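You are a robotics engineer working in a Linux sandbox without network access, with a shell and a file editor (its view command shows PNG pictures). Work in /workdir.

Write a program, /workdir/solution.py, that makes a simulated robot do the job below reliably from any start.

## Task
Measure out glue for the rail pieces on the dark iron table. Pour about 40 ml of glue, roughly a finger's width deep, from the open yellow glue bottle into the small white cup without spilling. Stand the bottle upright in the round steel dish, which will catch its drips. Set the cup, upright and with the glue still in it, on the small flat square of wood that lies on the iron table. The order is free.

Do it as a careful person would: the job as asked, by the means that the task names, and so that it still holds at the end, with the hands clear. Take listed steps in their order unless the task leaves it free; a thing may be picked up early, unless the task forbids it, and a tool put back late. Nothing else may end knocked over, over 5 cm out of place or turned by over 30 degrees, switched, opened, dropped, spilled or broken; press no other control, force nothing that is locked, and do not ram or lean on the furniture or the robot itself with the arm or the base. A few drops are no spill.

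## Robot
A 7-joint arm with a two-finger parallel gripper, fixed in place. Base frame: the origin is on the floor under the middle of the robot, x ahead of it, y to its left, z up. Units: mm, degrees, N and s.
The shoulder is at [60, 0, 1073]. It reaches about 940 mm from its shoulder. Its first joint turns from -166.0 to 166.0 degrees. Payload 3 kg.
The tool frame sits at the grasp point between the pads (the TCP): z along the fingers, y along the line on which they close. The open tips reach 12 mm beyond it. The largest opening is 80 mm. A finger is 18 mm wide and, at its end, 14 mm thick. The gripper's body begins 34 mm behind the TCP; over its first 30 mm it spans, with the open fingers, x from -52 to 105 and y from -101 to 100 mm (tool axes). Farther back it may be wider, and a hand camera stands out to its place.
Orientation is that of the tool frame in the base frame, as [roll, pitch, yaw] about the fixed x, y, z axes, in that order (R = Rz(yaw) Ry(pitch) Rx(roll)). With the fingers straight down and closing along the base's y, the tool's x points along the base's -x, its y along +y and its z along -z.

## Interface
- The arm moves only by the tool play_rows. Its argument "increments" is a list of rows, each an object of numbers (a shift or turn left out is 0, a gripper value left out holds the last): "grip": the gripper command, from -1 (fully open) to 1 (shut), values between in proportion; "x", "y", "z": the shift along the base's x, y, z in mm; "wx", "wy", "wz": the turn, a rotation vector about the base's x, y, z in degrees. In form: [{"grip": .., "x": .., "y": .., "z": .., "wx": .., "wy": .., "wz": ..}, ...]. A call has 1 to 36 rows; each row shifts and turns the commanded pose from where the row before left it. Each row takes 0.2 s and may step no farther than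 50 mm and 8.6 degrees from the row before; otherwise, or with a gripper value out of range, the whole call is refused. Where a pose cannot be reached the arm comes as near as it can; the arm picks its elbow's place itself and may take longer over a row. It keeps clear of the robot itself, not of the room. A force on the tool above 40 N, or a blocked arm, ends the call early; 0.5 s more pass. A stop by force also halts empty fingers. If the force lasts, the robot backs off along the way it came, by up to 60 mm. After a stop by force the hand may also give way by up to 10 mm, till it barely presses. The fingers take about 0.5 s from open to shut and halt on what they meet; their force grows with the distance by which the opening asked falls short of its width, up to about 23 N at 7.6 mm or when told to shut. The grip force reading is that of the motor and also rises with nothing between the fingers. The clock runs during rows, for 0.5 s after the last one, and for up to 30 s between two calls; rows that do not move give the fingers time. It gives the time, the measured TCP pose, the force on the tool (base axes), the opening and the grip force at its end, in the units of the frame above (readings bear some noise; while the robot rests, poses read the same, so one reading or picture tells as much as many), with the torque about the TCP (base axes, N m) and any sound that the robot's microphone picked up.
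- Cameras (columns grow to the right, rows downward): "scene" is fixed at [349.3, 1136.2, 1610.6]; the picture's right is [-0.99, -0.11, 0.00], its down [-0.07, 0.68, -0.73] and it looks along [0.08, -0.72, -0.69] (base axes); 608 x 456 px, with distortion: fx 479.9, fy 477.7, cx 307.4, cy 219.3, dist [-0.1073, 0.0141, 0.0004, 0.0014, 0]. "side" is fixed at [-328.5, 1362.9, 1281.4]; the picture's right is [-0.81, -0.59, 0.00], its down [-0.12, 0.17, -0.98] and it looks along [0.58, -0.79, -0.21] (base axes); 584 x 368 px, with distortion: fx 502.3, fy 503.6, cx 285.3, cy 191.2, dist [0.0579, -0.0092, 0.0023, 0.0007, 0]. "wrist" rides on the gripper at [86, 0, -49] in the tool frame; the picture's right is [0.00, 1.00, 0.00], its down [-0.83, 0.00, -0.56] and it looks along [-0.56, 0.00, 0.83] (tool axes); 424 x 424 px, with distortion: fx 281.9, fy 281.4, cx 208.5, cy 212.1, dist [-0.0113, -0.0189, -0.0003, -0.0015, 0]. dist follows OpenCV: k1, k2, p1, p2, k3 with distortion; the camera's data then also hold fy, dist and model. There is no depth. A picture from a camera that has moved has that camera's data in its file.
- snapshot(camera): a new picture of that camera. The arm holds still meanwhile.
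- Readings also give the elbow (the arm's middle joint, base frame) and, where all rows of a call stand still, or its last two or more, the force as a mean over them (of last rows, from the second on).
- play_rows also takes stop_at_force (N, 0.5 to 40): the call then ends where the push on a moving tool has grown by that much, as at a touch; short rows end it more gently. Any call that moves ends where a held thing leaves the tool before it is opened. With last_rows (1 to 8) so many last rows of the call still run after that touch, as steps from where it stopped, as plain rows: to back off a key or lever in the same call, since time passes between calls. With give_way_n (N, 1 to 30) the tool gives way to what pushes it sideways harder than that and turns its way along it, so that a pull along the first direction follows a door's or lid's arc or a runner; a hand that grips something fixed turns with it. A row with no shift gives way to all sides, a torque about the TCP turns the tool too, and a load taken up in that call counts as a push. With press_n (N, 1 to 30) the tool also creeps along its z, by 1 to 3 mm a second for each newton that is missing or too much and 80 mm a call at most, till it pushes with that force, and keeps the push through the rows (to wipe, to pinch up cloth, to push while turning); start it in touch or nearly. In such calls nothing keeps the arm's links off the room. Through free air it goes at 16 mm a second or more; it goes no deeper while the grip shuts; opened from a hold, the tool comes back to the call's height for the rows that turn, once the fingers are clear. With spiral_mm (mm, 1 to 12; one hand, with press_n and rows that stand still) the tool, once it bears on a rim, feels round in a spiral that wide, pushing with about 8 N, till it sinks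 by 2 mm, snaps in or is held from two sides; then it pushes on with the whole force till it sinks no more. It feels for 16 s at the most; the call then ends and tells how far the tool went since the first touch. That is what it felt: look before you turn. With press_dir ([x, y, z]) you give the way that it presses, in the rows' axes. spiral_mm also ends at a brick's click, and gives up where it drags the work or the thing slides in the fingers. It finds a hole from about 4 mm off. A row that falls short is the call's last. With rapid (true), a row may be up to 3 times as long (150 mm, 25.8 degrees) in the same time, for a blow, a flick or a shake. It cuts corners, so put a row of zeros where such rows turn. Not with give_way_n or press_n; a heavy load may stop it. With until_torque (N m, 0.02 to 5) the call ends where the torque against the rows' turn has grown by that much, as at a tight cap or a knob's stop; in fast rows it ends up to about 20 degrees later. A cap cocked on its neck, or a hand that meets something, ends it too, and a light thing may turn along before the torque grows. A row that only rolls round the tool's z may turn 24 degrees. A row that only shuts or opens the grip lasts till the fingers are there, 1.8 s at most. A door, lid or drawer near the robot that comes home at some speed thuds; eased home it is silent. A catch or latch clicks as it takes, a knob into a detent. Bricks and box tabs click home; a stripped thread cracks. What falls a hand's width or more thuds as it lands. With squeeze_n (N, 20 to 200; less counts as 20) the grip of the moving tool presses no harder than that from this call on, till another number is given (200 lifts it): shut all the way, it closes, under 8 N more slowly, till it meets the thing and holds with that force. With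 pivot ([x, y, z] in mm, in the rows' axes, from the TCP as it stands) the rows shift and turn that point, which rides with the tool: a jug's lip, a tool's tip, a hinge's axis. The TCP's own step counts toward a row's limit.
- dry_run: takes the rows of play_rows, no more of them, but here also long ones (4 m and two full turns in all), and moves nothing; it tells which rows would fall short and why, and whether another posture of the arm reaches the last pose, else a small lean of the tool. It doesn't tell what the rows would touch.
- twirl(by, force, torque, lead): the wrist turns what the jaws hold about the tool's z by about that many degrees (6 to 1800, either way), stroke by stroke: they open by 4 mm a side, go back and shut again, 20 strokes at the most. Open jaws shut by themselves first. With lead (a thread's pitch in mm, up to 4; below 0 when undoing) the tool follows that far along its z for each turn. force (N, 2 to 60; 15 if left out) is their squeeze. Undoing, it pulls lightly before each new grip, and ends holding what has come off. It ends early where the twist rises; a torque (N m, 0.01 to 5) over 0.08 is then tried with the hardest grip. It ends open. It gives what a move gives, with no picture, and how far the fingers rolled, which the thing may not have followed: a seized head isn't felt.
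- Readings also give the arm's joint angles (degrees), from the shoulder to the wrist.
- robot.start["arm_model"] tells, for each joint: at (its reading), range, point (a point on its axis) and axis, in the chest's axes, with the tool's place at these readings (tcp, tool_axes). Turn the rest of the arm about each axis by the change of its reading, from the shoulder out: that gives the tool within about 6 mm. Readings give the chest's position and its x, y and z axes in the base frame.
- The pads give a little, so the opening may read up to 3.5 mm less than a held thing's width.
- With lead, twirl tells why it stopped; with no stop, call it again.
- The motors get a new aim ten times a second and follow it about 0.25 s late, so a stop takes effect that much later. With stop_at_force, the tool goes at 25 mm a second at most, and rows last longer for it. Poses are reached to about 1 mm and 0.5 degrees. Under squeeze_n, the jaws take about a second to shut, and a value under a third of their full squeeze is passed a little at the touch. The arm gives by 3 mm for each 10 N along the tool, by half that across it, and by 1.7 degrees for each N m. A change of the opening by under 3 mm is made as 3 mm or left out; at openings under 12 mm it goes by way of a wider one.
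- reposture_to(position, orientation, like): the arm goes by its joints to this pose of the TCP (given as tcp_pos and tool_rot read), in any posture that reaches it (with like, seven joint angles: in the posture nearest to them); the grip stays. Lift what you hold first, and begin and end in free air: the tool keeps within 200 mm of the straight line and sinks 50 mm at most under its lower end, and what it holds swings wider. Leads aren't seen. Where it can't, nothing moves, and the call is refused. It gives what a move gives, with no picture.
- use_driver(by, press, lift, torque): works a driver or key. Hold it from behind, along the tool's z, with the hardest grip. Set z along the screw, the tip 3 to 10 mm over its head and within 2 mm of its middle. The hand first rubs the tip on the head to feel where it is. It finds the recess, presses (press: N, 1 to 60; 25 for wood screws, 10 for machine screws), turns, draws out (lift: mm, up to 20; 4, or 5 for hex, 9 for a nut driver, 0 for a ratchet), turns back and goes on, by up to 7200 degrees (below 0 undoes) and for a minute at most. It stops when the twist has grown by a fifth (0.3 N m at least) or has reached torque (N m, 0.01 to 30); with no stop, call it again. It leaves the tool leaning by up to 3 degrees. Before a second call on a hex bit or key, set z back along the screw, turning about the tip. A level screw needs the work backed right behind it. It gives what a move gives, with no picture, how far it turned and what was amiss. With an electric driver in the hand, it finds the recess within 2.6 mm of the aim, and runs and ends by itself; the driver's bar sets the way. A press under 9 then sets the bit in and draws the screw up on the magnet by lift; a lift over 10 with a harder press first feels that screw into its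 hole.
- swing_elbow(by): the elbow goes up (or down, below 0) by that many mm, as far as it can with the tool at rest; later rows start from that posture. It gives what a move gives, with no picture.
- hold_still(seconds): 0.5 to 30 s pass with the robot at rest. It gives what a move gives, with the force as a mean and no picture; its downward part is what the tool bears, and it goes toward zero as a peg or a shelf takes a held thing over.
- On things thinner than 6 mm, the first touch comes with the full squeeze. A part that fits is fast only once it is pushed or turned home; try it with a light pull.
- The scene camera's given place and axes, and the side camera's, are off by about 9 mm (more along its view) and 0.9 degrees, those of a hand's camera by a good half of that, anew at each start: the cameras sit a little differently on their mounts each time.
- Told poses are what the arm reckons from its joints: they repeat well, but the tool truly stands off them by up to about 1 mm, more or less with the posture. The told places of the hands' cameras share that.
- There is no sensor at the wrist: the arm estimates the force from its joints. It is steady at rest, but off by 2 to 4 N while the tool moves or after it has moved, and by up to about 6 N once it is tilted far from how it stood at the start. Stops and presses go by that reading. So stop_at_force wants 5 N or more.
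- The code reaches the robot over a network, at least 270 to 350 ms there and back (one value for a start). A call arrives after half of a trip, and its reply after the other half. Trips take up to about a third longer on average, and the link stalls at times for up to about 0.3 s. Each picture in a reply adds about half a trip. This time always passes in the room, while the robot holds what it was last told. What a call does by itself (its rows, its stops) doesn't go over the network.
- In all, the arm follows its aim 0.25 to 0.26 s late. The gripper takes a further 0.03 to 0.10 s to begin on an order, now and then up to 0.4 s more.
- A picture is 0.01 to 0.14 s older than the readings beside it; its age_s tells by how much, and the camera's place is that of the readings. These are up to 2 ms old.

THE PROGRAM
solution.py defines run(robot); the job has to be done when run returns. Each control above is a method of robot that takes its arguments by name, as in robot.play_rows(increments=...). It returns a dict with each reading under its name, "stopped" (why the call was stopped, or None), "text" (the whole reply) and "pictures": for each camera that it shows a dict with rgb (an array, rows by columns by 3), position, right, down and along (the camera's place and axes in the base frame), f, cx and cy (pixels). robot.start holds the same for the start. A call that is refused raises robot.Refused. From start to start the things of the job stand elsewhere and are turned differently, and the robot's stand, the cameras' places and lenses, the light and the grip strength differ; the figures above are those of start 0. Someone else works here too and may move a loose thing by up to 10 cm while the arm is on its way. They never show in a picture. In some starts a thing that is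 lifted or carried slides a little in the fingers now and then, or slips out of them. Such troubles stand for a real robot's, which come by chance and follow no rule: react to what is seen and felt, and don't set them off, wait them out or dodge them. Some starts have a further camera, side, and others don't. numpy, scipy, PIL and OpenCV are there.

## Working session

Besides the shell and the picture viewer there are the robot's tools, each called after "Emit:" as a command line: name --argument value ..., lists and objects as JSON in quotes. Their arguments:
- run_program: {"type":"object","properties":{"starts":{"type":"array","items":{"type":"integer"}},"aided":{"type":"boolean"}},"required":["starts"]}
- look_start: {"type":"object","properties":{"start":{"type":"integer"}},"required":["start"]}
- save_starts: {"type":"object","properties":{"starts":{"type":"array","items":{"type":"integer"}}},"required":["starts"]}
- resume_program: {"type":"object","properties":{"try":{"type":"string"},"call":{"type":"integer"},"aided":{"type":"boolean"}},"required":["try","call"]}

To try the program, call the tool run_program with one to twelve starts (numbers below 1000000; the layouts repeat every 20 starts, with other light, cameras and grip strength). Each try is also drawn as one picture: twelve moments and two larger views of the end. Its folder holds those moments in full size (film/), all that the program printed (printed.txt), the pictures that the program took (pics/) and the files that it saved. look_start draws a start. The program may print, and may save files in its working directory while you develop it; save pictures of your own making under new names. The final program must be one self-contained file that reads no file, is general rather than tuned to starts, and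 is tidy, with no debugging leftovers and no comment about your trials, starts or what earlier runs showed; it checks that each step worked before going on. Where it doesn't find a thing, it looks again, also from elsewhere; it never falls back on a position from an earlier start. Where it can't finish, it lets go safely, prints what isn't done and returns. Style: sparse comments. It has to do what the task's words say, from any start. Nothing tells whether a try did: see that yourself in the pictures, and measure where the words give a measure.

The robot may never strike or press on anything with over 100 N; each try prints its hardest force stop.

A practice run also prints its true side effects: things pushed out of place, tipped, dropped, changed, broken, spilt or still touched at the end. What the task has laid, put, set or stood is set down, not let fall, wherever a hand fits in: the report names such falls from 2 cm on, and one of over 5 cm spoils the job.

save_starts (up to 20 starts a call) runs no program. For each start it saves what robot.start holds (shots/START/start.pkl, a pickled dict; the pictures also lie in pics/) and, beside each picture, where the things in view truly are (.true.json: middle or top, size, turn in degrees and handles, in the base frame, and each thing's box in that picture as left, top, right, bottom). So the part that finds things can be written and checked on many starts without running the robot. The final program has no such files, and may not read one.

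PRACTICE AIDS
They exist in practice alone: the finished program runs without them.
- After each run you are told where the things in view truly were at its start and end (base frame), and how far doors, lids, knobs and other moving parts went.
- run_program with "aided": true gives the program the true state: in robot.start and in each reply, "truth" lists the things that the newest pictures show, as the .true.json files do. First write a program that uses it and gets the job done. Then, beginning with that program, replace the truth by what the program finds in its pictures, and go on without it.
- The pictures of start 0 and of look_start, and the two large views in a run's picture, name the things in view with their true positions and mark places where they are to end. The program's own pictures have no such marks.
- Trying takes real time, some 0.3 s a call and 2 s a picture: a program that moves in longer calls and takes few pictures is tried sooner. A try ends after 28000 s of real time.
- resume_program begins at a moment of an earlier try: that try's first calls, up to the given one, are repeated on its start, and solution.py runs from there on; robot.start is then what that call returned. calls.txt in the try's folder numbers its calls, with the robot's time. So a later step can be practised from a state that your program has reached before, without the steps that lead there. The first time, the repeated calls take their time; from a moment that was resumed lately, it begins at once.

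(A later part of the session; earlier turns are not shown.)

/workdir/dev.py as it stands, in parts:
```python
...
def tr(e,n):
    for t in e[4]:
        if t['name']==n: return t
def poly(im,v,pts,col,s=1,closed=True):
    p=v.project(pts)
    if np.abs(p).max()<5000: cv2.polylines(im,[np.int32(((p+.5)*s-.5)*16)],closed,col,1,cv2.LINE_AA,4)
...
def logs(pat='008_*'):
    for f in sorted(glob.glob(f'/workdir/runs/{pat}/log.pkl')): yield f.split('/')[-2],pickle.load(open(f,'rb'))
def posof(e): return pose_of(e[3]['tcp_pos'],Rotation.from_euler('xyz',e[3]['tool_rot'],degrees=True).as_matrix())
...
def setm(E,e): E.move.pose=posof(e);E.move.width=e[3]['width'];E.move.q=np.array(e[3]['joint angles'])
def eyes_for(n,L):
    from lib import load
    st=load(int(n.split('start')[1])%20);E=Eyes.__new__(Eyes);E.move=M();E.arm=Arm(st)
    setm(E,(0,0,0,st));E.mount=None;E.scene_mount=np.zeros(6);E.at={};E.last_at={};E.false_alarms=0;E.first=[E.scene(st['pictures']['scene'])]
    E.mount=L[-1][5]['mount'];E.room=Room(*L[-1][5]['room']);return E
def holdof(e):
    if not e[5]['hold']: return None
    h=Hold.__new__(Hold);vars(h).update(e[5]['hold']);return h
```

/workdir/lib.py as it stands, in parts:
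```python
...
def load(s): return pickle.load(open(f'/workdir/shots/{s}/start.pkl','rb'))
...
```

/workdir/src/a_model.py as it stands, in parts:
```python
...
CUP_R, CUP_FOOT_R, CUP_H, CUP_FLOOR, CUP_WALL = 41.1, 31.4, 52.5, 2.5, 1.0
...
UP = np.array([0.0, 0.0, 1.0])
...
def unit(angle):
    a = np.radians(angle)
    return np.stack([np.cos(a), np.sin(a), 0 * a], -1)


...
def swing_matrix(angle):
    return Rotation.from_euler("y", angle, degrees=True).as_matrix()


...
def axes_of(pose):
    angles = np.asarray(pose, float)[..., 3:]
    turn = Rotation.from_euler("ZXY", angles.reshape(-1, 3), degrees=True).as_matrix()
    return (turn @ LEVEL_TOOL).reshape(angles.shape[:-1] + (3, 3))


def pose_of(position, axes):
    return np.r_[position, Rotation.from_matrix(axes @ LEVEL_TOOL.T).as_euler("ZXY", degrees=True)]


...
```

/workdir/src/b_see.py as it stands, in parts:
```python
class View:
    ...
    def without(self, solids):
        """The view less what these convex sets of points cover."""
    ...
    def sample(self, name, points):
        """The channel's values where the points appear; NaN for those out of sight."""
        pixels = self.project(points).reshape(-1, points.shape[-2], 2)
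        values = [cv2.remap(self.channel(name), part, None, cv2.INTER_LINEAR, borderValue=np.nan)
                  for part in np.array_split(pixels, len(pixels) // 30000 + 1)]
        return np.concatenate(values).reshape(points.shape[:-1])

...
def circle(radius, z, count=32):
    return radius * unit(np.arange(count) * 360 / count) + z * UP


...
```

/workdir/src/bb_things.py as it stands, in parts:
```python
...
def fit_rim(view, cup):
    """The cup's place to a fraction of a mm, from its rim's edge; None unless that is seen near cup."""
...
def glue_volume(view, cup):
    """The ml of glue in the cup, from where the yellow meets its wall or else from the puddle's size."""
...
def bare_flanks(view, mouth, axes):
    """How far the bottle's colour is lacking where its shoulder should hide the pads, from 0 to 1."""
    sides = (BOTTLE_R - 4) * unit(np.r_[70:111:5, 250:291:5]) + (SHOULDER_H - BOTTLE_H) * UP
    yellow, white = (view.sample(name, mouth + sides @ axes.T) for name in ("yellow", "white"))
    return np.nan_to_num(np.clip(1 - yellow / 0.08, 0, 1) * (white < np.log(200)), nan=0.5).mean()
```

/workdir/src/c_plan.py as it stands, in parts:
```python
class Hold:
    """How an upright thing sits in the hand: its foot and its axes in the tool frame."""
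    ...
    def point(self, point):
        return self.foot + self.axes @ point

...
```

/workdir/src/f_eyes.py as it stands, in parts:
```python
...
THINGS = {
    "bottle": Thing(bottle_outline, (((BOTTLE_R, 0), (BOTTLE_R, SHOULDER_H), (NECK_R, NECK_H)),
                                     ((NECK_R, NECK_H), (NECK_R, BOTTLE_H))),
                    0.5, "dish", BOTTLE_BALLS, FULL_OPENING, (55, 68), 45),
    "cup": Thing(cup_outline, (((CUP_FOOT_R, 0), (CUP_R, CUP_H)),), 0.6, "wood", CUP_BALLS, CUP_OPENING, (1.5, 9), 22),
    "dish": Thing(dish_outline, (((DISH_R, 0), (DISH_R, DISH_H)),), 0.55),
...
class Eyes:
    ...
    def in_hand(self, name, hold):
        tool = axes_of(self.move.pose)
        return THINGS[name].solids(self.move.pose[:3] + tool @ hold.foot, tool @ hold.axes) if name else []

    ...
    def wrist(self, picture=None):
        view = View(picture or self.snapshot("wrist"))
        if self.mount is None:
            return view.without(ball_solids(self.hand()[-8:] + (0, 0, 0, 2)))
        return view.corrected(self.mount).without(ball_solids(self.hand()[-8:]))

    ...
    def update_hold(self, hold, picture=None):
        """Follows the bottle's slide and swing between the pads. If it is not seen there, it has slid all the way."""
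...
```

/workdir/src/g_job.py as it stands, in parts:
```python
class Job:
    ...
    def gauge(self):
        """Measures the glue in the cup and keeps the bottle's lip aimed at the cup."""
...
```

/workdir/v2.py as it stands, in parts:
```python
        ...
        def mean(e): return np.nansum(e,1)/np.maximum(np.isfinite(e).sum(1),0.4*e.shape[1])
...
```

View /workdir/h5.png

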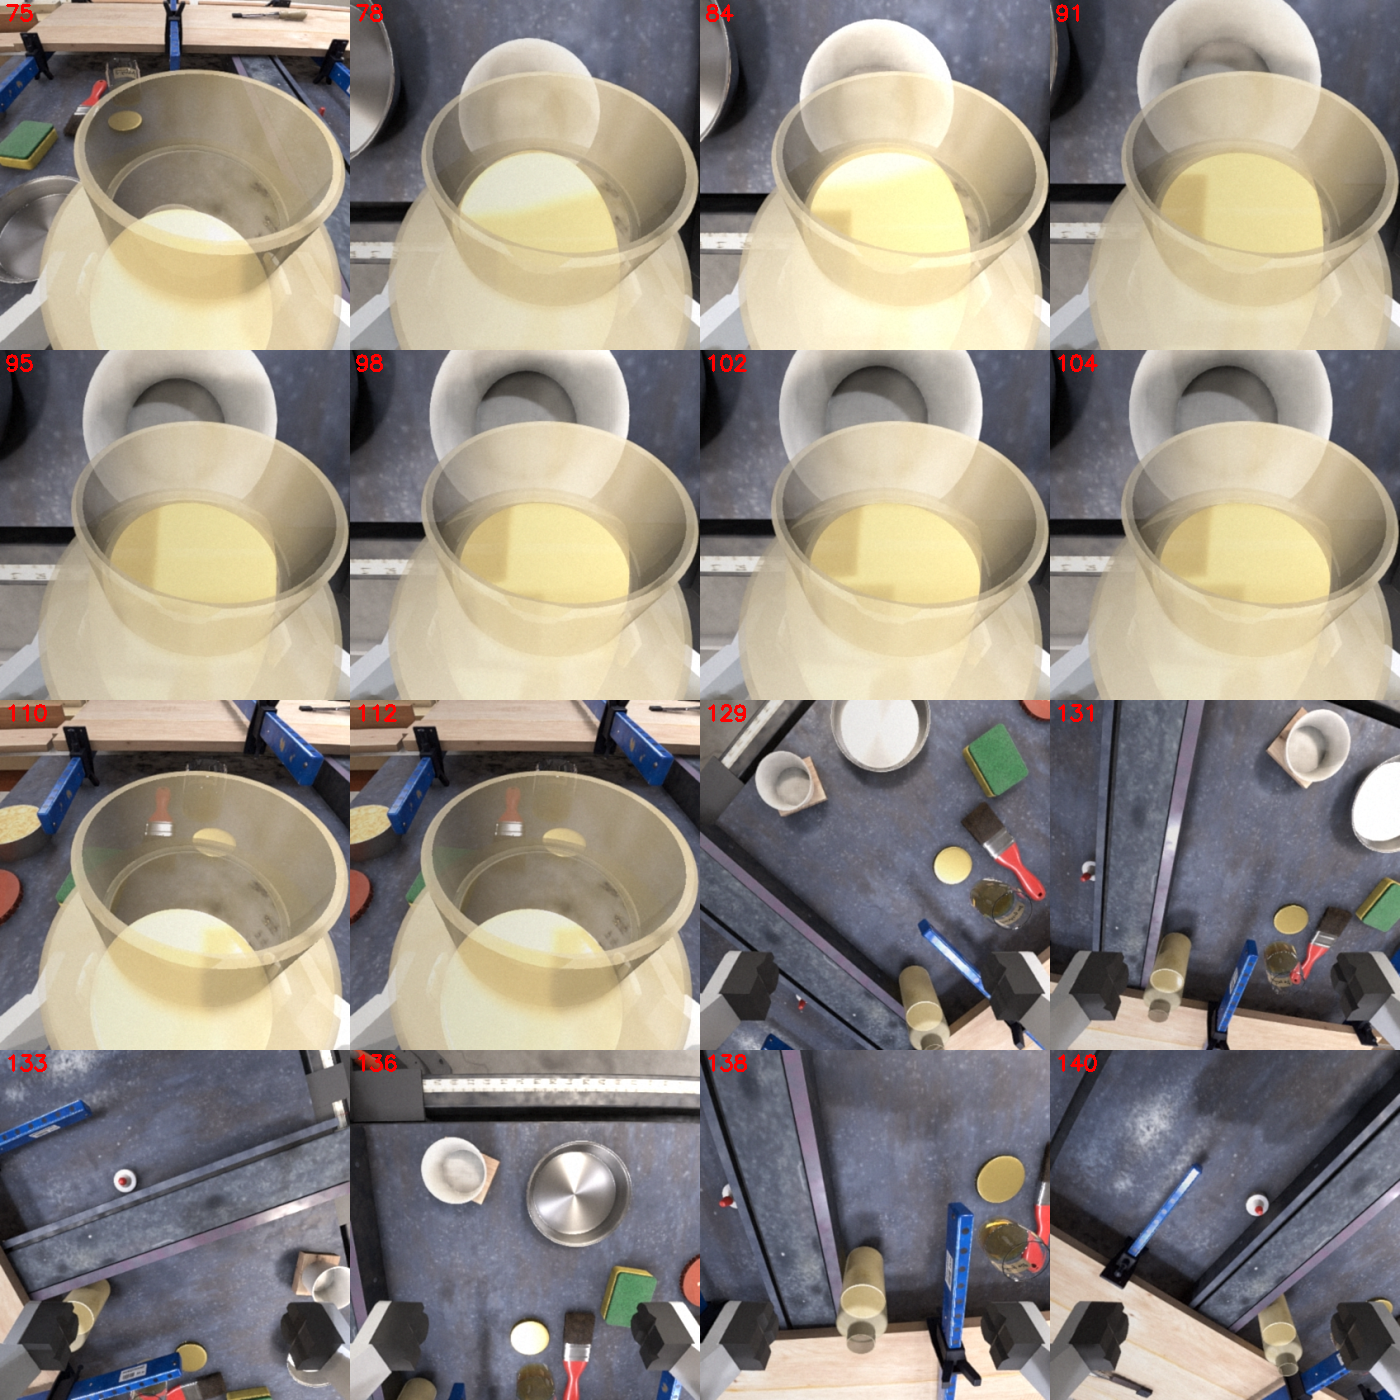

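```bash
cd /workdir && cat src/*.py z_log.py > solution.py; cat t_h4.py t_fr.py
```

```text
from dev import *
n,L=next(logs(sys.argv[1]))
E=eyes_for(n,L)
ims=[]
for i,e in enumerate(L):
    if e[5]['held']!='bottle' or e[1]!='wrist':continue
    t=tr(e,B)
    if not t: continue
    p=posof(e);tool=axes_of(p);c=(np.array(t['centre'])-p[:3])@tool;h=holdof(e)
    print(i,e[0][-24:],'true c',c,'pitch',round(p[5],1),'tilt',t['tilt'],'est c',h.point(84*UP),'hp',round(h.pitch,1), {k:v for k,v in t.items() if k not in('name','centre','tilt','box')} if i==72 else '')
    pass
from dev import *
n,L=next(logs(sys.argv[1]));ims=[]
for i in map(int,sys.argv[2:]):
    im=L[i][2]['rgb'][:,:,::-1].copy();im=cv2.resize(im,(380,380));cv2.putText(im,str(i),(5,20),0,.7,(0,0,255),2);ims.append(im)
while len(ims)%4: ims.append(0*ims[0])
cv2.imwrite('h5.png',np.vstack([np.hstack(ims[k:k+4]) for k in range(0,len(ims),4)]))
```

Emit:
run_program --starts '[709]' --aided true

```text
start 709: the program ran to its end; ended at 228 s after 167 calls; force stops 0; side effects: none; picture: runs/031_start709/film.png
truly, at the start (base frame, mm): glue bottle middle [812.0, 348.0, 944.0], turned 29.0 degrees; glue cup middle [580.0, 418.0, 886.0], turned -49.0 degrees; steel parts dish middle [426.0, 633.0, 881.0], turned 67.0 degrees; rail offcut middle [391.0, 466.0, 870.0], turned -115.0 degrees; red nozzle cover middle [670.0, 173.0, 907.0], turned 90.0 degrees; nozzle cap middle [670.0, 173.0, 886.0], turned 90.0 degrees; fence middle [699.0, 256.0, 891.0], slid to -0.0 (shut -920.0, open 570.0)
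truly, at the end (base frame, mm): glue bottle middle [424.0, 633.0, 958.0], turned 48.0 degrees; glue cup middle [394.0, 464.0, 906.0], turned -49.0 degrees; steel parts dish middle [426.0, 633.0, 881.0], turned 67.0 degrees; rail offcut middle [391.0, 466.0, 870.0], turned -115.0 degrees; oil jar lid middle [685.0, 565.0, 865.0], turned 90.0 degrees; wax sponge middle [600.0, 730.0, 876.0]; fence middle [699.0, 256.0, 891.0], slid to -0.0 (shut -920.0, open 570.0); red nozzle cover middle [670.0, 173.0, 907.0], turned 90.0 degrees
truly, parts that move: fence slides from -920 (shut) to 570 (open) mm: -0 at the start, -0 to -0 on the way, -0 at the end; upper right bar clamp tail stop slides from -337 (shut) to 180 (open) mm: 0 at the start, 0 to 0 on the way, 0 at the end; upper right bar clamp pull pin slides from 0 (shut) to 7 (open) mm: -0 at the start, -0 to -0 on the way, -0 at the end; middle bar clamp pull pin slides from 0 (shut) to 7 (open) mm: -0 at the start, -0 to -0 on the way, -0 at the end; right bar clamp pull pin slides from 0 (shut) to 7 (open) mm: -0 at the start, -0 to -0 on the way, -0 at the end; middle bar clamp tail stop slides from -337 (shut) to 180 (open) mm: 0 at the start, 0 to 0 on the way, 0 at the end
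Trying again: lost sight of the cup.
Done, with about 42 ml in the cup.
```

```bash
cd /workdir && cut -c1-150 runs/031_start709/out.txt | head -120; grep -n "def eyes_for" -A14 dev.py; grep -n "def holdof" -A6 dev.py
```

```text
   seek 5 b[-2. -0. -0.] c[-0. -1. -0.] d[-0. -2. -0.] w[ 1. -2. -0.] True
23.0 put cup [ 590.  240. 1222. -110.   -0.   68.] 80.0 0.1
23.0 take cup [ 590.  240. 1222. -110.   -0.   68.] 80.0 0.1
   rev {'c': 1} b[-2. -0. -0.] c[-1. -2. -0.] d[-0. -2. -0.] w[ 1. -2. -0.]
   MOVED glue cup [580.0, 418.0, 886.0] [568.0, 500.0, 886.0] 0 33.7
   33.7 97.4 1.0 NO
   rev {} b[-2. -0. -0.] d[-0. -2. -0.] w[ 1. -2. -0.]
Trying again: lost sight of the cup.
   seek 2 b[-2. -0. -0.] d[-0. -2. -0.] w[ 1. -2. -0.] c[-0. -0. -0.] True
49.2 put cup [ 515.  375. 1208. -165.    0.   80.] 80.0 0.0
49.2 take cup [ 515.  375. 1208. -165.    0.   80.] 80.0 0.0
   rev {'c': 1} b[-2. -0. -0.] d[-0. -2. -0.] w[ 1. -2. -0.] c[-1.  1. -0.]
   55.4 97.8 1.0 
   57.3 84.1 1.0 
   59.3 69.8 1.0 
   61.3 55.9 1.0 
   63.2 41.5 1.0 
   64.9 43.1 1.0 
66.9 hover wood [ 561.  534.  916. -168.    8.   85.] 4.6 21.0
71.4 set_down wood [ 386.  498.  973. -168.    8.   85.] 4.6 21.1
   rev {} b[-2. -0. -0.] d[-0. -2. -0.] w[ 1. -2. -0.]
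   rev {} b[-2. -0. -0.] d[-0. -2. -0.] w[ 1. -2. -0.]
   stop 81.0 stopped in row 19: the force on the tool changed by as much  [386.4, 498.2, 923.1] 4.7 [-2.6, -1.7, 1.2]
   rev {} b[-2. -0. -0.] d[-0. -2. -0.] w[ 1. -2. -0.]
   rev {'c': 1} b[-2. -0. -0.] d[-0. -2. -0.] w[ 1. -2. -0.] c[-1. -0.  0.]
85.9 pour [ 388.  505.  993. -168.    8.   85.] 39.6 0.0
85.9 take bottle [ 388.  505.  993. -168.    8.   85.] 39.6 0.0
   rev {'b': 3} b[ 0. -2. -0.] d[-0. -2. -0.] w[ 1. -2. -0.] c[-1. -0.  0.]
   100.2 143.7 1.0 
   102.2 133.0 1.0 
   104.1 123.6 1.0 
   106.1 113.4 1.0 
   108.0 104.5 1.0 
   110.3 105.3 1.0 
   hold [-101.5   -0.2   28.4] 13.8
   rev {} d[-0. -2. -0.] w[ 1. -2. -0.] c[-1. -0.  0.]
   hold [-100.8    1.8   30.9] 15.5
   130.8 50.0 -1.0
130.8 trickle [ 330.  449. 1000.   12.    0.   64.] 61.6 20.4
   130.8 48.3 -1.0
   133.7 50.3 0.0
   135.5 52.3 0.0
   137.4 54.3 0.0
   139.3 56.3 0.0
   141.1 58.2 0.0
   143.2 60.1 0.0
   145.1 61.8 0.0
   147.0 63.5 0.0
   148.8 65.1 0.0
   150.6 66.6 0.0
   152.5 68.1 0.0
   154.3 69.5 0.0
   156.2 70.8 0.0
   158.0 72.1 0.0
   159.8 73.3 0.0
   161.7 74.5 0.0
   163.5 75.6 0.0
   165.3 76.8 0.0
   167.2 77.8 0.0
   169.0 78.9 0.8
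   170.8 79.9 4.5
   172.6 80.8 9.7
   174.5 81.8 -1.0
   176.3 81.8 15.0
   178.2 82.7 20.2
   180.1 83.6 24.3
   182.0 84.4 31.7
   188.7 74.4 39.4
   188.7 74.4 39.4
   188.7 74.4 38.5
195.6 put bottle [ 302.  443. 1076.   12.   -0.   16.] 61.6 20.2
195.6 hover dish [ 302.  443. 1076.   12.   -0.   16.] 61.6 20.2
203.0 set_down dish [ 422.  630. 1028.   23.   -0.   15.] 61.6 20.5
   rev {} d[-0. -2. -0.] w[ 1. -2. -0.] c[ 0. -2.  0.]
   rev {} d[-0. -2. -0.] w[ 1. -2. -0.] c[ 0. -2.  0.]
   stop 213.2 stopped in row 19: the force on the tool changed by as much  [421.7, 631.0, 979.1] 61.5 [-3.3, -2.7, 4.0]
   rev {} d[-0. -2. -0.] w[ 1. -2. -0.] c[ 0. -2.  0.]
   rev {'b': 1} b[ 2. -1. -0.] d[-0. -2. -0.] w[ 1. -2. -0.] c[ 0. -2.  0.]
218.4 inspect bottle [ 397.  619. 1072.   23.    0.   16.] 79.5 0.0
   rev {'b': 2} b[ 1. -0. -0.] d[-0. -2. -0.] w[ 1. -2. -0.] c[ 0. -2.  0.]
221.5 inspect cup [ 316.  584. 1139.   23.    0.   34.] 79.5 0.1
   rev {'c': 1} b[ 1. -0. -0.] d[-0. -2. -0.] w[ 1. -2. -0.] c[ 1. -2.  0.]
   225.1 0.0 37.7
   225.1 0.0 37.7
   225.1 0.0 37.7
Done, with about 42 ml in the cup.
31:def eyes_for(n,L):
32-    from lib import load
33-    st=load(int(n.split('start')[1])%20);E=Eyes.__new__(Eyes);E.move=M();E.arm=Arm(st)
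34-    setm(E,(0,0,0,st));E.mount=None;E.scene_mount=np.zeros(6);E.at={};E.last_at={};E.false_alarms=0;E.first=[E.scene(st['pictures']['scene'])]
35-    E.mount=L[-1][5]['mount'];E.room=Room(*L[-1][5]['room']);return E
36-def holdof(e):
37-    if not e[5]['hold']: return None
38-    h=Hold.__new__(Hold);vars(h).update(e[5]['hold']);return h
36:def holdof(e):
37-    if not e[5]['hold']: return None
38-    h=Hold.__new__(Hold);vars(h).update(e[5]['hold']);return h
```

```bash
cd /workdir && cat > t_709.py <<'E'
from dev import *
n,L=next(logs('031_start709'))
E=eyes_for(n,L)
print('mount',E.mount)
e0=[e for e in L if e[1]=='wrist'][5]
def cam(p): return np.array(p['position']),np.c_[p['right'],p['down'],p['along']]
c,A=cam(e0[2]);p0=posof(e0);T=axes_of(p0);rel_p=(c-p0[:3])@T;rel_A=T.T@A
def pic(d,k,c='wrist'):
    j=json.load(open(f'{d}/pics/{k:03d}_{c}.json'));j['rgb']=cv2.imread(f'{d}/pics/{k:03d}_{c}.png')[:,:,::-1].copy();return j
def setp(j):
    c,A=cam(j);T=Rotation.from_matrix(A@rel_A.T).as_matrix();E.move.pose=pose_of(c-T@rel_p,T);E.move.width=61.6
if __name__=='__main__':
    j=pic('keep709',67);setp(j);print(E.move.pose)
    hold=Hold(E.move.pose,[810,348,860],THINGS['bottle']);print(hold.foot)
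    E.at={'cup':np.array([391,466,879.5])}
    import dev
    gv,fr=dev.glue_volume,dev.fit_rim
    def fr2(v,g):
        r=fr(v,g);print('  rim',r,end='');return r
    dev.fit_rim=fr2
    for k in (69,74,75,78,79,82,84,86,88,91,93,95,98,100,102,104):
        j=pic('keep709',k);setp(j);E.snapshot=lambda c:j
        if k<76: E.update_hold(hold,j);r=None
        else: r=E.gauge(hold)
        print(k,E.move.pose,hold.foot,round(hold.pitch,1),r)
    for e in L:
        if e[5]['held']=='bottle' and e[1]=='wrist' and tr(e,B):
            t=tr(e,B);p=posof(e);h=holdof(e);print((np.array(t['centre'])-p[:3])@axes_of(p),round(p[5]-t['tilt'],1),h.point(84*UP),round(h.pitch,1),end=' | ')
E
python t_709.py
```

```text
mount [-2.5  2.6 11.7 -0.6  0.  -0.1]
[810.8 344.1 960.4   6.6  -0.2  14. ]
[-97.4  -4.4  24. ]
69 [807.8 347.3 971.5   6.   -0.7  13.9] [-95.9  -4.6  19.4] 13.1 None
74 [ 298.7  466.  1072.2   -0.2   -0.8   13.9] [-89.9  -6.3  30.1] 18.0 None
75 [ 298.6  466.1 1072.4   -0.2   -0.8   13.8] [-89.9  -6.3  30.1] 18.0 None
  rim [391.7 464.4 877.4]78 [324.6 466.2 997.1  -0.2  -0.9  63.7] [-130.    -6.5   43.1] 18.0 10.025
  rim [391.8 464.4 877.4]79 [324.7 466.3 997.2  -0.2  -0.9  63.7] [-130.    -6.5   43.1] 18.0 11.05
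  rim [391.6 464.4 877.6]82 [324.7 464.5 995.   -0.2  -0.7  65.7] [-130.    -6.5   43.1] 18.0 None
  rim [391.7 464.5 877.5]84 [325.3 464.7 991.8  -0.   -1.   67.9] [-130.    -6.5   43.1] 18.0 None
  rim [391.7 464.4 877.6]86 [325.3 464.9 988.7   0.   -1.   69.7] [-130.    -6.5   43.1] 18.0 10.391666666666667
  rim [391.6 464.5 877.7]88 [325.  464.4 984.1   0.   -0.6  71.9] [-130.    -6.5   43.1] 18.0 8.908333333333333
  rim [391.7 464.6 877.4]91 [325.4 465.1 979.3   0.1  -1.   73.7] [-130.    -6.5   43.1] 18.0 4.308333333333334
  rim [391.5 464.4 877.9]93 [325.7 464.9 979.    0.1  -0.8  75.7] [-130.    -6.5   43.1] 18.0 0.11666666666666667
  rim [391.5 464.4 877.5]95 [326.  465.  978.7   0.2  -1.   77.1] [-130.    -6.5   43.1] 18.0 0.06666666666666667
  rim [391.6 464.5 877.5]98 [326.2 464.5 978.6   0.3  -0.9  79. ] [-130.    -6.5   43.1] 18.0 0.008333333333333333
  rim [391.7 464.3 877.5]100 [326.2 465.1 978.7   0.3  -1.1  80.2] [-130.    -6.5   43.1] 18.0 0.11666666666666667
  rim [391.7 464.2 877.5]102 [326.3 465.  978.6   0.3  -1.1  80.2] [-130.    -6.5   43.1] 18.0 0.15833333333333333
  rim [391.7 464.3 877.5]104 [326.3 465.  978.6   0.3  -1.1  80.2] [-130.    -6.5   43.1] 18.0 0.125
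[-19.2  -0.3   7.8] 12.9 [-19.9  -0.4   8.3] 13.8 | [-19.7  -1.    7. ] 12.7 [-19.9  -0.4   8.3] 13.8 | [-19.7  -1.    7. ] 12.7 [-19.9  -0.4   8.3] 13.8 | [-20.1  -1.4   7.7] 15.7 [-19.9  -0.4   8.3] 13.8 | [-20.1  -1.4   7.7] 15.7 [-19.8   1.6   8.4] 15.5 | [-19.6  -1.2   8.4] 15.7 [-19.8   1.6   8.4] 15.5 | [-20.3  -0.3   7.5] 15.8 [-19.8   1.6   8.4] 15.5 | [-20.   -1.2   7.9] 15.7 [-19.8   1.6   8.4] 15.5 | [-19.9  -1.1   7.5] 15.9 [-19.8   1.6   8.4] 15.5 | [-19.8  -1.    7.9] 15.8 [-19.8   1.6   8.4] 15.5 | [-21.1  -1.2   7.8] 15.6 [-19.8   1.6   8.4] 15.5 | [-21.2  -1.    7.7] 16.1 [-19.8   1.6   8.4] 15.5 | [-21.2  -0.7   7.9] 15.9 [-19.8   1.6   8.4] 15.5 | [-20.7  -0.9   7.6] 15.7 [-19.8   1.6   8.4] 15.5 | [-21.1  -0.9   8.1] 15.9 [-19.8   1.6   8.4] 15.5 | [-20.8  -1.2   7.2] 15.7 [-19.8   1.6   8.4] 15.5 | [-20.6  -0.4   7.9] 16.0 [-19.8   1.6   8.4] 15.5 | [-20.9  -0.5   7.1] 15.4 [-19.8   1.6   8.4] 15.5 | [-20.9  -0.7   8. ] 15.5 [-19.8   1.6   8.4] 15.5 | [-20.8  -1.3   8. ] 15.7 [-19.8   1.6   8.4] 15.5 | [-20.5  -0.2   8.1] 15.8 [-19.8   1.6   8.4] 15.5 | [-20.6  -1.2   7.8] 16.0 [-19.8   1.6   8.4] 15.5 | [-20.9  -1.    7.8] 15.2 [-19.8   1.6   8.4] 15.5 | [-21.1  -0.6   7.4] 15.3 [-19.8   1.6   8.4] 15.5 | [-21.   -0.7   7.7] 15.2 [-19.8   1.6   8.4] 15.5 | [-20.5  -1.3   7.9] 15.4 [-19.8   1.6   8.4] 15.5 | [-21.2  -0.5   7.2] 15.3 [-19.8   1.6   8.4] 15.5 | [-21.   -0.9   7.7] 15.5 [-19.8   1.6   8.4] 15.5 | [-20.8  -1.    7.7] 15.5 [-19.8   1.6   8.4] 15.5 | [-20.8  -1.    7.9] 16.0 [-19.8   1.6   8.4] 15.5 | [-21.2  -0.9   7.7] 15.2 [-19.8   1.6   8.4] 15.5 | [-21.4  -0.4   8.1] 15.8 [-19.8   1.6   8.4] 15.5 | [-20.2  -1.3   8.2] 16.1 [-19.8   1.6   8.4] 15.5 | [-20.2  -1.3   8.2] 16.1 [-19.8   1.6   8.4] 15.5 | [-20.2  -1.3   8.2] 16.1 [-19.8   1.6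   8.4] 15.5 | [-19.3  -0.5   8. ] 14.4 [-19.8   1.6   8.4] 15.5 | [-19.5  -0.7   7.9] 14.4 [-19.8   1.6   8.4] 15.5 | [-19.8  -0.4   8.5] 14.5 [-19.8   1.6   8.4] 15.5 | [-19.6  -1.    8.4] 15.3 [-19.8   1.6   8.4] 15.5 | 
```

```bash
cd /workdir && cat > t_709b.py <<'E'
from t_709 import *
import dev
print(rel_p,rel_A.round(3))
rel=[]
for e in L:
    if e[1]=='wrist':
        c,A=cam(e[2]);p=posof(e);T=axes_of(p);rel.append(np.r_[(c-p[:3])@T,(T.T@A).ravel()])
rel=np.mean(rel,0);import t_709;t_709.rel_p=rel[:3];t_709.rel_A=Rotation.from_matrix(rel[3:].reshape(3,3)).as_matrix();print(t_709.rel_p)
j=pic('keep709',67);setp(j);p=E.move.pose;print(p)
hold=Hold(p,np.r_[(p[:3]+3*unit(p[3]))[:2],860],THINGS['bottle']);print(hold.foot)
E.at={'cup':np.array([391,466,879.5])}
gv=dev.glue_volume;ims=[]
def gv2(v,c):
    im=v.rgb[:,:,::-1].copy();im[v.seen==0]//=2;poly(im,v,c+circle(30,2.5),(0,0,255));poly(im,v,c+circle(41,52.5),(0,255,0));ims.append(cv2.resize(im,(330,330)));return gv(v,c)
dev.glue_volume=gv2
fh=dev.fit_held
def fh2(v,h):
    g,s=fh(v,h);print('   fit',g,round(s,2),round(bare_flanks(v,g[:3],swing_matrix(g[3])@h.axes),2),end=' ');return g,s
dev.fit_held=fh2
for k in (69,74,75,78,79,82,84,86,88,91,93,95,98,100,102,104):
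    j=pic('keep709',k);setp(j);E.snapshot=lambda c:j
    if k<76: E.update_hold(hold,j);r=None
    else: r=E.gauge(hold)
    print(k,E.move.pose[5].round(1),hold.foot,round(hold.pitch,1),r)
cv2.imwrite('h5.png',np.vstack([np.hstack(ims[1:][i:i+4]) for i in range(0,12,4)]))
E
python t_709b.py
```

```text
mount [-2.5  2.6 11.7 -0.6  0.  -0.1]
[ 86.4  -1.1 -49.4] [[ 0.  -0.8 -0.6]
 [ 1.   0.   0. ]
 [-0.  -0.6  0.8]]
[ 86.4   0.  -49.4]
[810.9 345.2 960.5   6.6  -0.3  13.9]
[-96.8  -0.4  27.1]
   fit [ 65.7   1.7 -14.2   0.9] 0.78 0.0 69 13.8 [-96.8  -0.4  27.1] 13.9 None
   fit [ 66.    1.5 -14.3   0. ] 0.87 0.0 74 13.7 [-96.8  -0.4  27.1] 13.9 None
   fit [ 66.    1.5 -14.3   0. ] 0.86 0.0 75 13.7 [-96.8  -0.4  27.1] 13.9 None
   fit [ 65.7   1.5 -14.    0. ] 0.76 0.0 78 63.6 [-96.8  -0.4  27.1] 13.9 None
   fit [ 65.7   1.5 -14.    0. ] 0.76 0.0 79 63.6 [-96.8  -0.4  27.1] 13.9 None
   fit [ 65.7   1.5 -13.9   0. ] 0.78 0.0 82 65.6 [-96.8  -0.4  27.1] 13.9 None
   fit [ 65.7   1.5 -13.9   0. ] 0.76 0.0 84 67.8 [-96.8  -0.4  27.1] 13.9 None
   fit [ 65.7   1.5 -13.9   0. ] 0.78 0.0 86 69.6 [-96.8  -0.4  27.1] 13.9 None
   fit [ 65.7   1.7 -13.9   0. ] 0.78 0.0 88 71.7 [-96.8  -0.4  27.1] 13.9 None
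   fit [ 65.7   1.5 -13.9   0. ] 0.79 0.0 91 73.6 [-96.8  -0.4  27.1] 13.9 None
   fit [ 65.7   1.7 -13.9   0. ] 0.78 0.0 93 75.6 [-96.8  -0.4  27.1] 13.9 None
   fit [ 65.7   1.7 -13.9   0. ] 0.78 0.0 95 77.0 [-96.8  -0.4  27.1] 13.9 None
   fit [ 65.7   1.7 -13.9   0. ] 0.78 0.0 98 78.9 [-96.8  -0.4  27.1] 13.9 None
   fit [ 65.7   1.5 -13.9   0. ] 0.78 0.0 100 80.1 [-96.8  -0.4  27.1] 13.9 None
   fit [ 65.7   1.7 -13.9   0. ] 0.79 0.0 102 80.1 [-96.8  -0.4  27.1] 13.9 None
   fit [ 65.7   1.7 -13.9   0. ] 0.79 0.0 104 80.1 [-96.8  -0.4  27.1] 13.9 NoneTraceback (most recent call last):
  File "/workdir/t_709b.py", line 25, in <module>
    cv2.imwrite('h5.png',np.vstack([np.hstack(ims[1:][i:i+4]) for i in range(0,12,4)]))
                                    ~~~~~~~~~^^^^^^^^^^^^^^^^
    return _nx.concatenate(arrs, 1, dtype=dtype, casting=casting)
           ~~~~~~~~~~~~~~~^^^^^^^^^^^^^^^^^^^^^^^^^^^^^^^^^^^^^^^
ValueError: need at least one array to concatenate
```

View /workdir/h5.png

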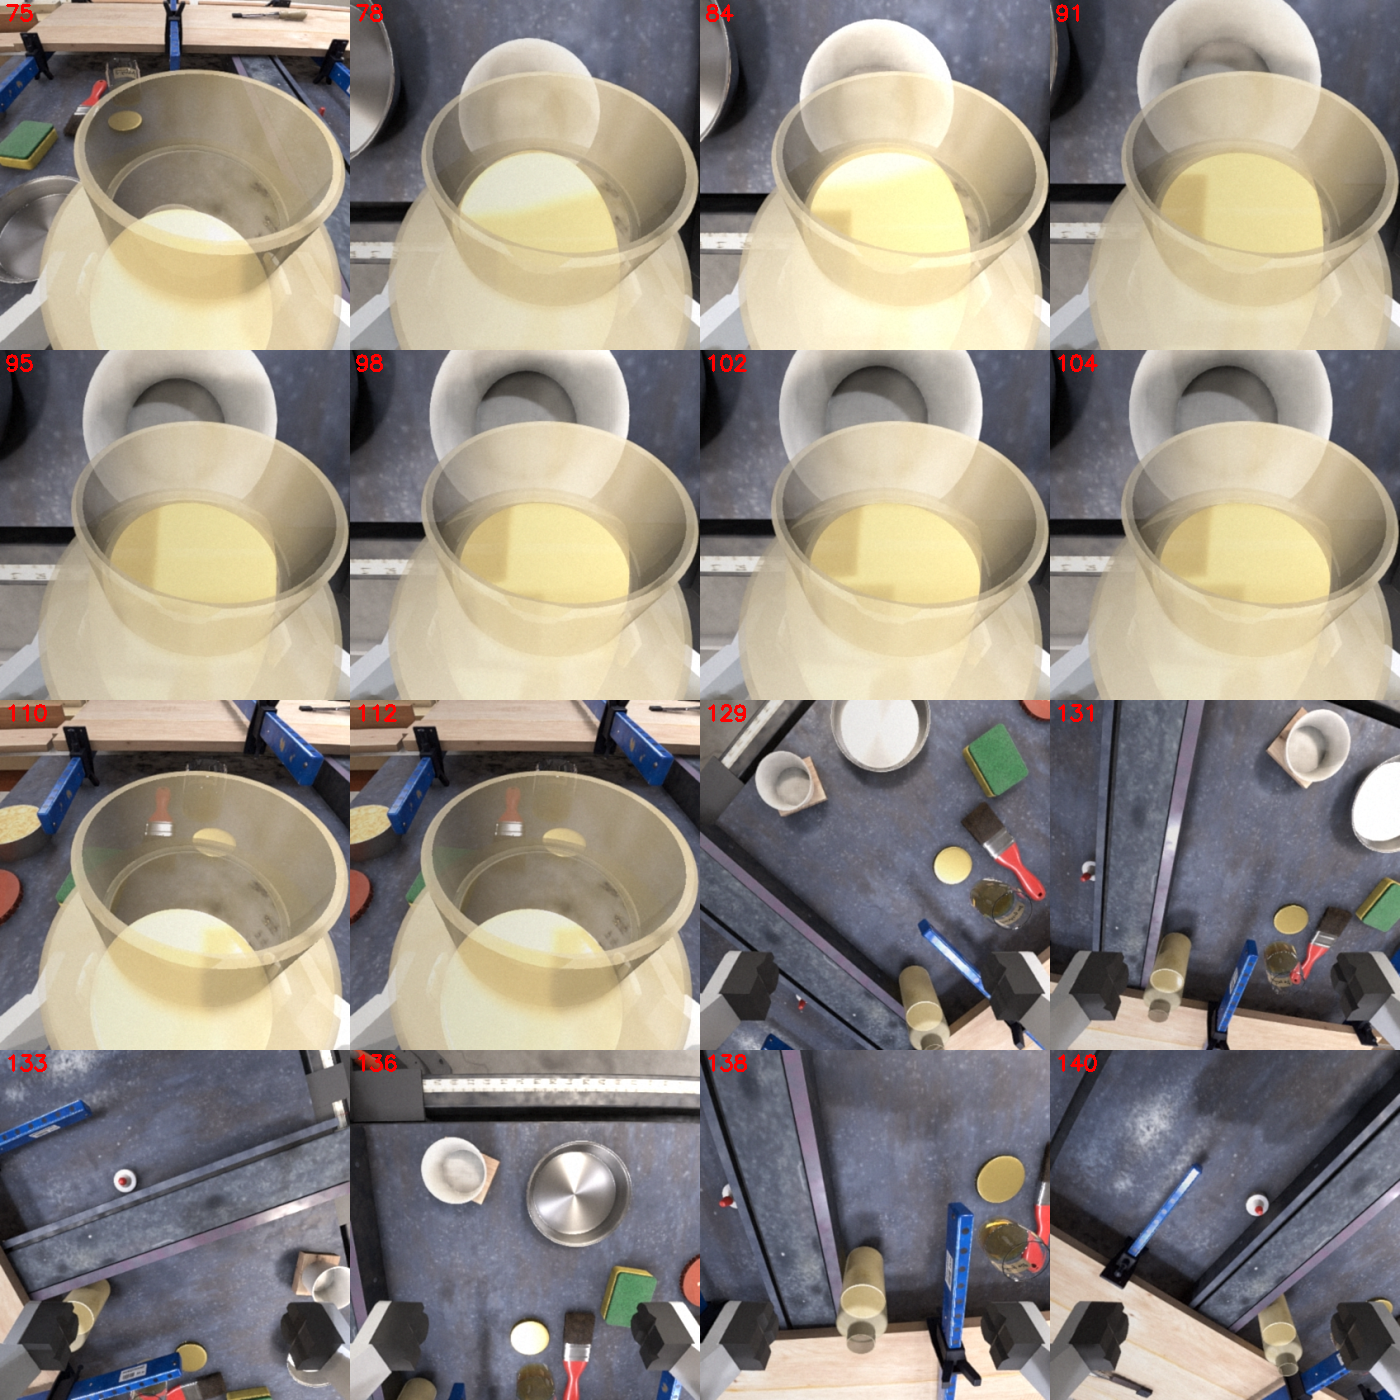

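```bash
cd /workdir && cat > t_709c.py <<'E'
exec(open('t_709b.py').read().split("gv=dev")[0])
ims=[]
for k in (78,88,95,98,102,104):
    j=pic('keep709',k);setp(j);v=E.wrist(j);v=v.without(E.in_hand('bottle',hold));c=np.array([391.6,464.5,877.5])
    im=v.rgb[:,:,::-1].copy();im[v.seen==0]//=2;poly(im,v,c+circle(30,2.5),(0,0,255));poly(im,v,c+circle(41,52.5),(0,255,0));ims.append(im)
    spokes = np.stack([circle(radius, CUP_H, 120) for radius in CUP_R + np.arange(-6, 6, 0.15)], 1) + E.at['cup']
    fall = -ndimage.gaussian_filter1d(v.sample("white", spokes), 3, axis=1, order=1)
    print(k,np.isfinite(fall).all(1).sum(),(np.isfinite(fall).all(1) & (np.nan_to_num(fall).max(1) > 0.012)).sum(),fit_rim(v,c),glue_volume(v,c))
cv2.imwrite('h5.png',np.vstack([np.hstack(ims[i:i+3]) for i in range(0,6,3)]))
E
python t_709c.py
```

```text
mount [-2.5  2.6 11.7 -0.6  0.  -0.1]
[ 86.4  -1.1 -49.4] [[ 0.  -0.8 -0.6]
 [ 1.   0.   0. ]
 [-0.  -0.6  0.8]]
[ 86.4   0.  -49.4]
[810.9 345.2 960.5   6.6  -0.3  13.9]
[-96.8  -0.4  27.1]
78 25 25 [391.6 464.3 877.5] None
88 25 25 [391.4 464.5 877.9] None
95 22 22 None 0.0
98 22 22 None 0.0
102 22 22 None 0.0
104 22 22 None 0.0
```

View /workdir/h5.png

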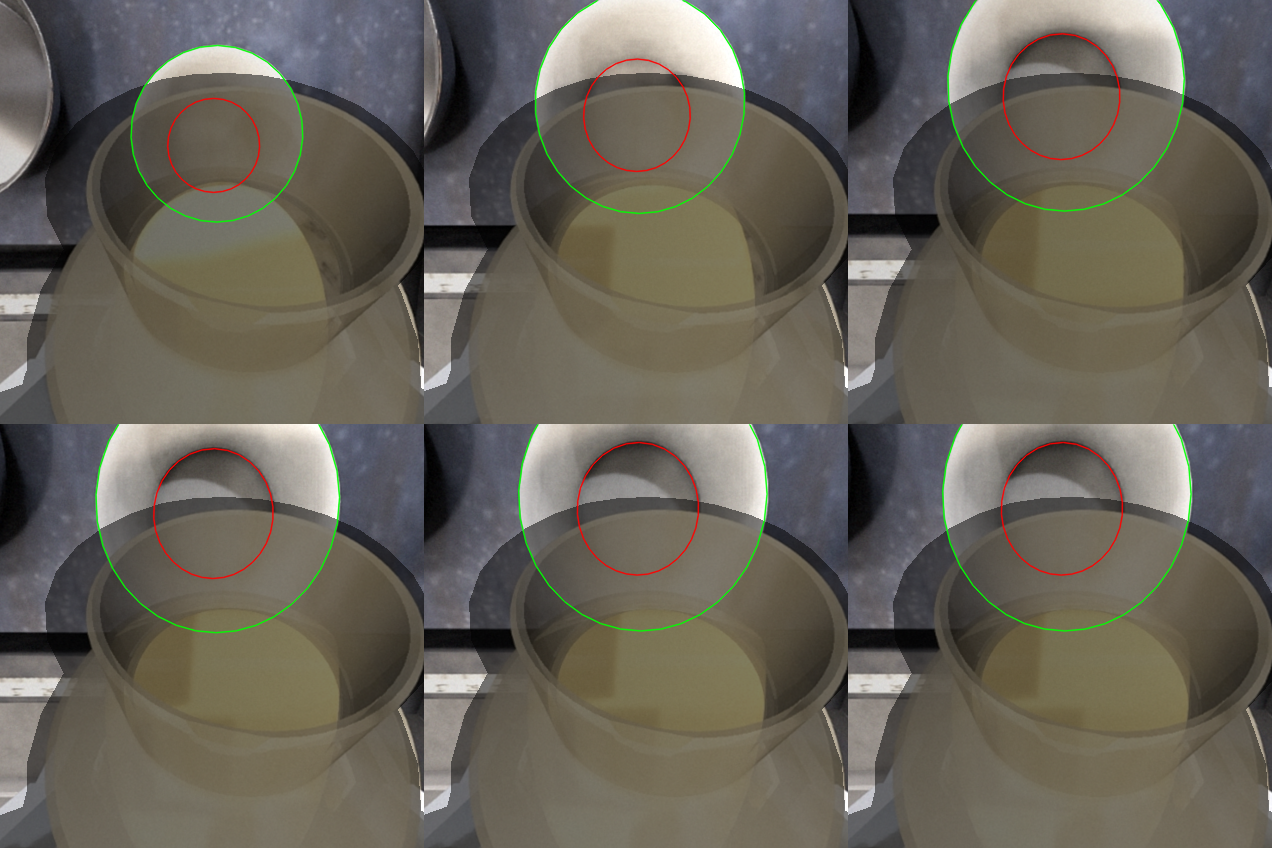

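```bash
cd /workdir && ls runs/*/log.pkl | wc -l && cat > t_rim.py <<'E'
from dev import *
from multiprocessing import Pool
def nsp(v,c,w=6):
    spokes = np.stack([circle(radius, CUP_H, 120) for radius in CUP_R + np.arange(-w, w, 0.5)], 1) + c
    return np.isfinite(v.sample('white',spokes)).all(1).sum()
def one(f):
    try: L=pickle.load(open(f,'rb'))
    except Exception: return None
    n=f.split('/')[-2]
    try: E=eyes_for(n,L)
    except Exception: return None
    out=[]
    for e in L:
        if e[1]=='wrist' and 'gauge' in e[0] and e[5]['held']=='bottle' and e[5]['hold'] and 'cup' in e[5]['at'] and e[5]['tilt']>62:
            setm(E,e);h=holdof(e);v=E.wrist(e[2]);vm=v.without(E.in_hand('bottle',h));c=e[5]['at']['cup']
            fl=np.isfinite(vm.sample('white',np.stack([circle(r,2.5,90) for r in 29*np.linspace(.02,1,20)**.5])+c)).mean()
            out.append((nsp(vm,c),fl,h.height,e[5]['tilt']))
    return n,E.mount,np.array(out)
if __name__=='__main__':
    R=[r for r in Pool(2).map(one,sorted(glob.glob('runs/02[0-9]*/log.pkl')+glob.glob('runs/03*/log.pkl')+glob.glob('runs/01[5-9]*/log.pkl'))) if r and len(r[2])]
    M=np.array([r[1] for r in R]);print(len(R),'mount sd',M.std(0),'mean',M.mean(0),'max',M.max(0),'min',M.min(0))
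    for n,m,o in sorted(R,key=lambda r:r[2][:,0].min())[:14]: print(n,m,'spokes',o[:,0].min(),np.median(o[:,0]),'floor',o[:,1].min().round(2),'h',o[:,2].min().round())
    print(np.percentile([r[2][:,0].min() for r in R],[10,50,90]))
E
python t_rim.py
```

```text
59
23 mount sd [3.8 2.7 5.5 0.4 0.2 0.3] mean [-0.3  0.6  2.5  0.   0.1 -0.1] max [ 8.   5.6 11.7  0.7  0.4  0.5] min [-7.6 -7.7 -8.  -0.6 -0.3 -0.5]
031_start709 [-2.5  2.6 11.7 -0.6  0.  -0.1] spokes 31.0 33.0 floor 0.62 h 105.0
027_start608 [ 1.7  1.1 -3.3  0.2 -0.1 -0.4] spokes 34.0 37.0 floor 0.52 h 98.0
028_start114 [ 0.1  5.6 -1.1  0.1 -0.3 -0. ] spokes 34.0 59.0 floor 0.13 h 98.0
028_start210 [ 2.7  3.2  0.1 -0.4  0.2  0.2] spokes 35.0 37.0 floor 0.51 h 103.0
026_start519 [-4.1  4.  11.7 -0.1  0.4 -0.3] spokes 38.0 39.0 floor 0.69 h 109.0
026_start515 [ 6.5  2.6 -0.6 -0.   0.  -0.5] spokes 39.0 41.0 floor 0.57 h 102.0
027_start614 [ 1.6  1.5 -3.8 -0.3 -0.2 -0.2] spokes 40.0 45.5 floor 0.59 h 100.0
021_start316 [ 0.2  2.9  2.4 -0.5  0.3  0. ] spokes 45.0 53.0 floor 0.81 h 110.0
026_start507 [ 6.4 -0.9 -2.1 -0.5  0.2 -0.4] spokes 45.0 51.0 floor 0.83 h 101.0
027_start617 [-6.1 -0.3  9.1  0.3 -0.2 -0.5] spokes 46.0 48.0 floor 0.77 h 108.0
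027_start605 [-0.9 -0.9  1.7 -0.   0.3  0.5] spokes 47.0 51.0 floor 0.77 h 105.0
027_start611 [ 3.   2.7 -7.4 -0.3  0.4 -0.5] spokes 47.0 51.0 floor 0.67 h 105.0
021_start303 [ 8.   2.6 -8.  -0.   0.1  0.2] spokes 51.0 60.0 floor 0.8 h 108.0
021_start302 [-1.2 -1.4  4.6  0.2  0.4  0. ] spokes 52.0 60.0 floor 0.63 h 110.0
[34.2 47.  61. ]
```

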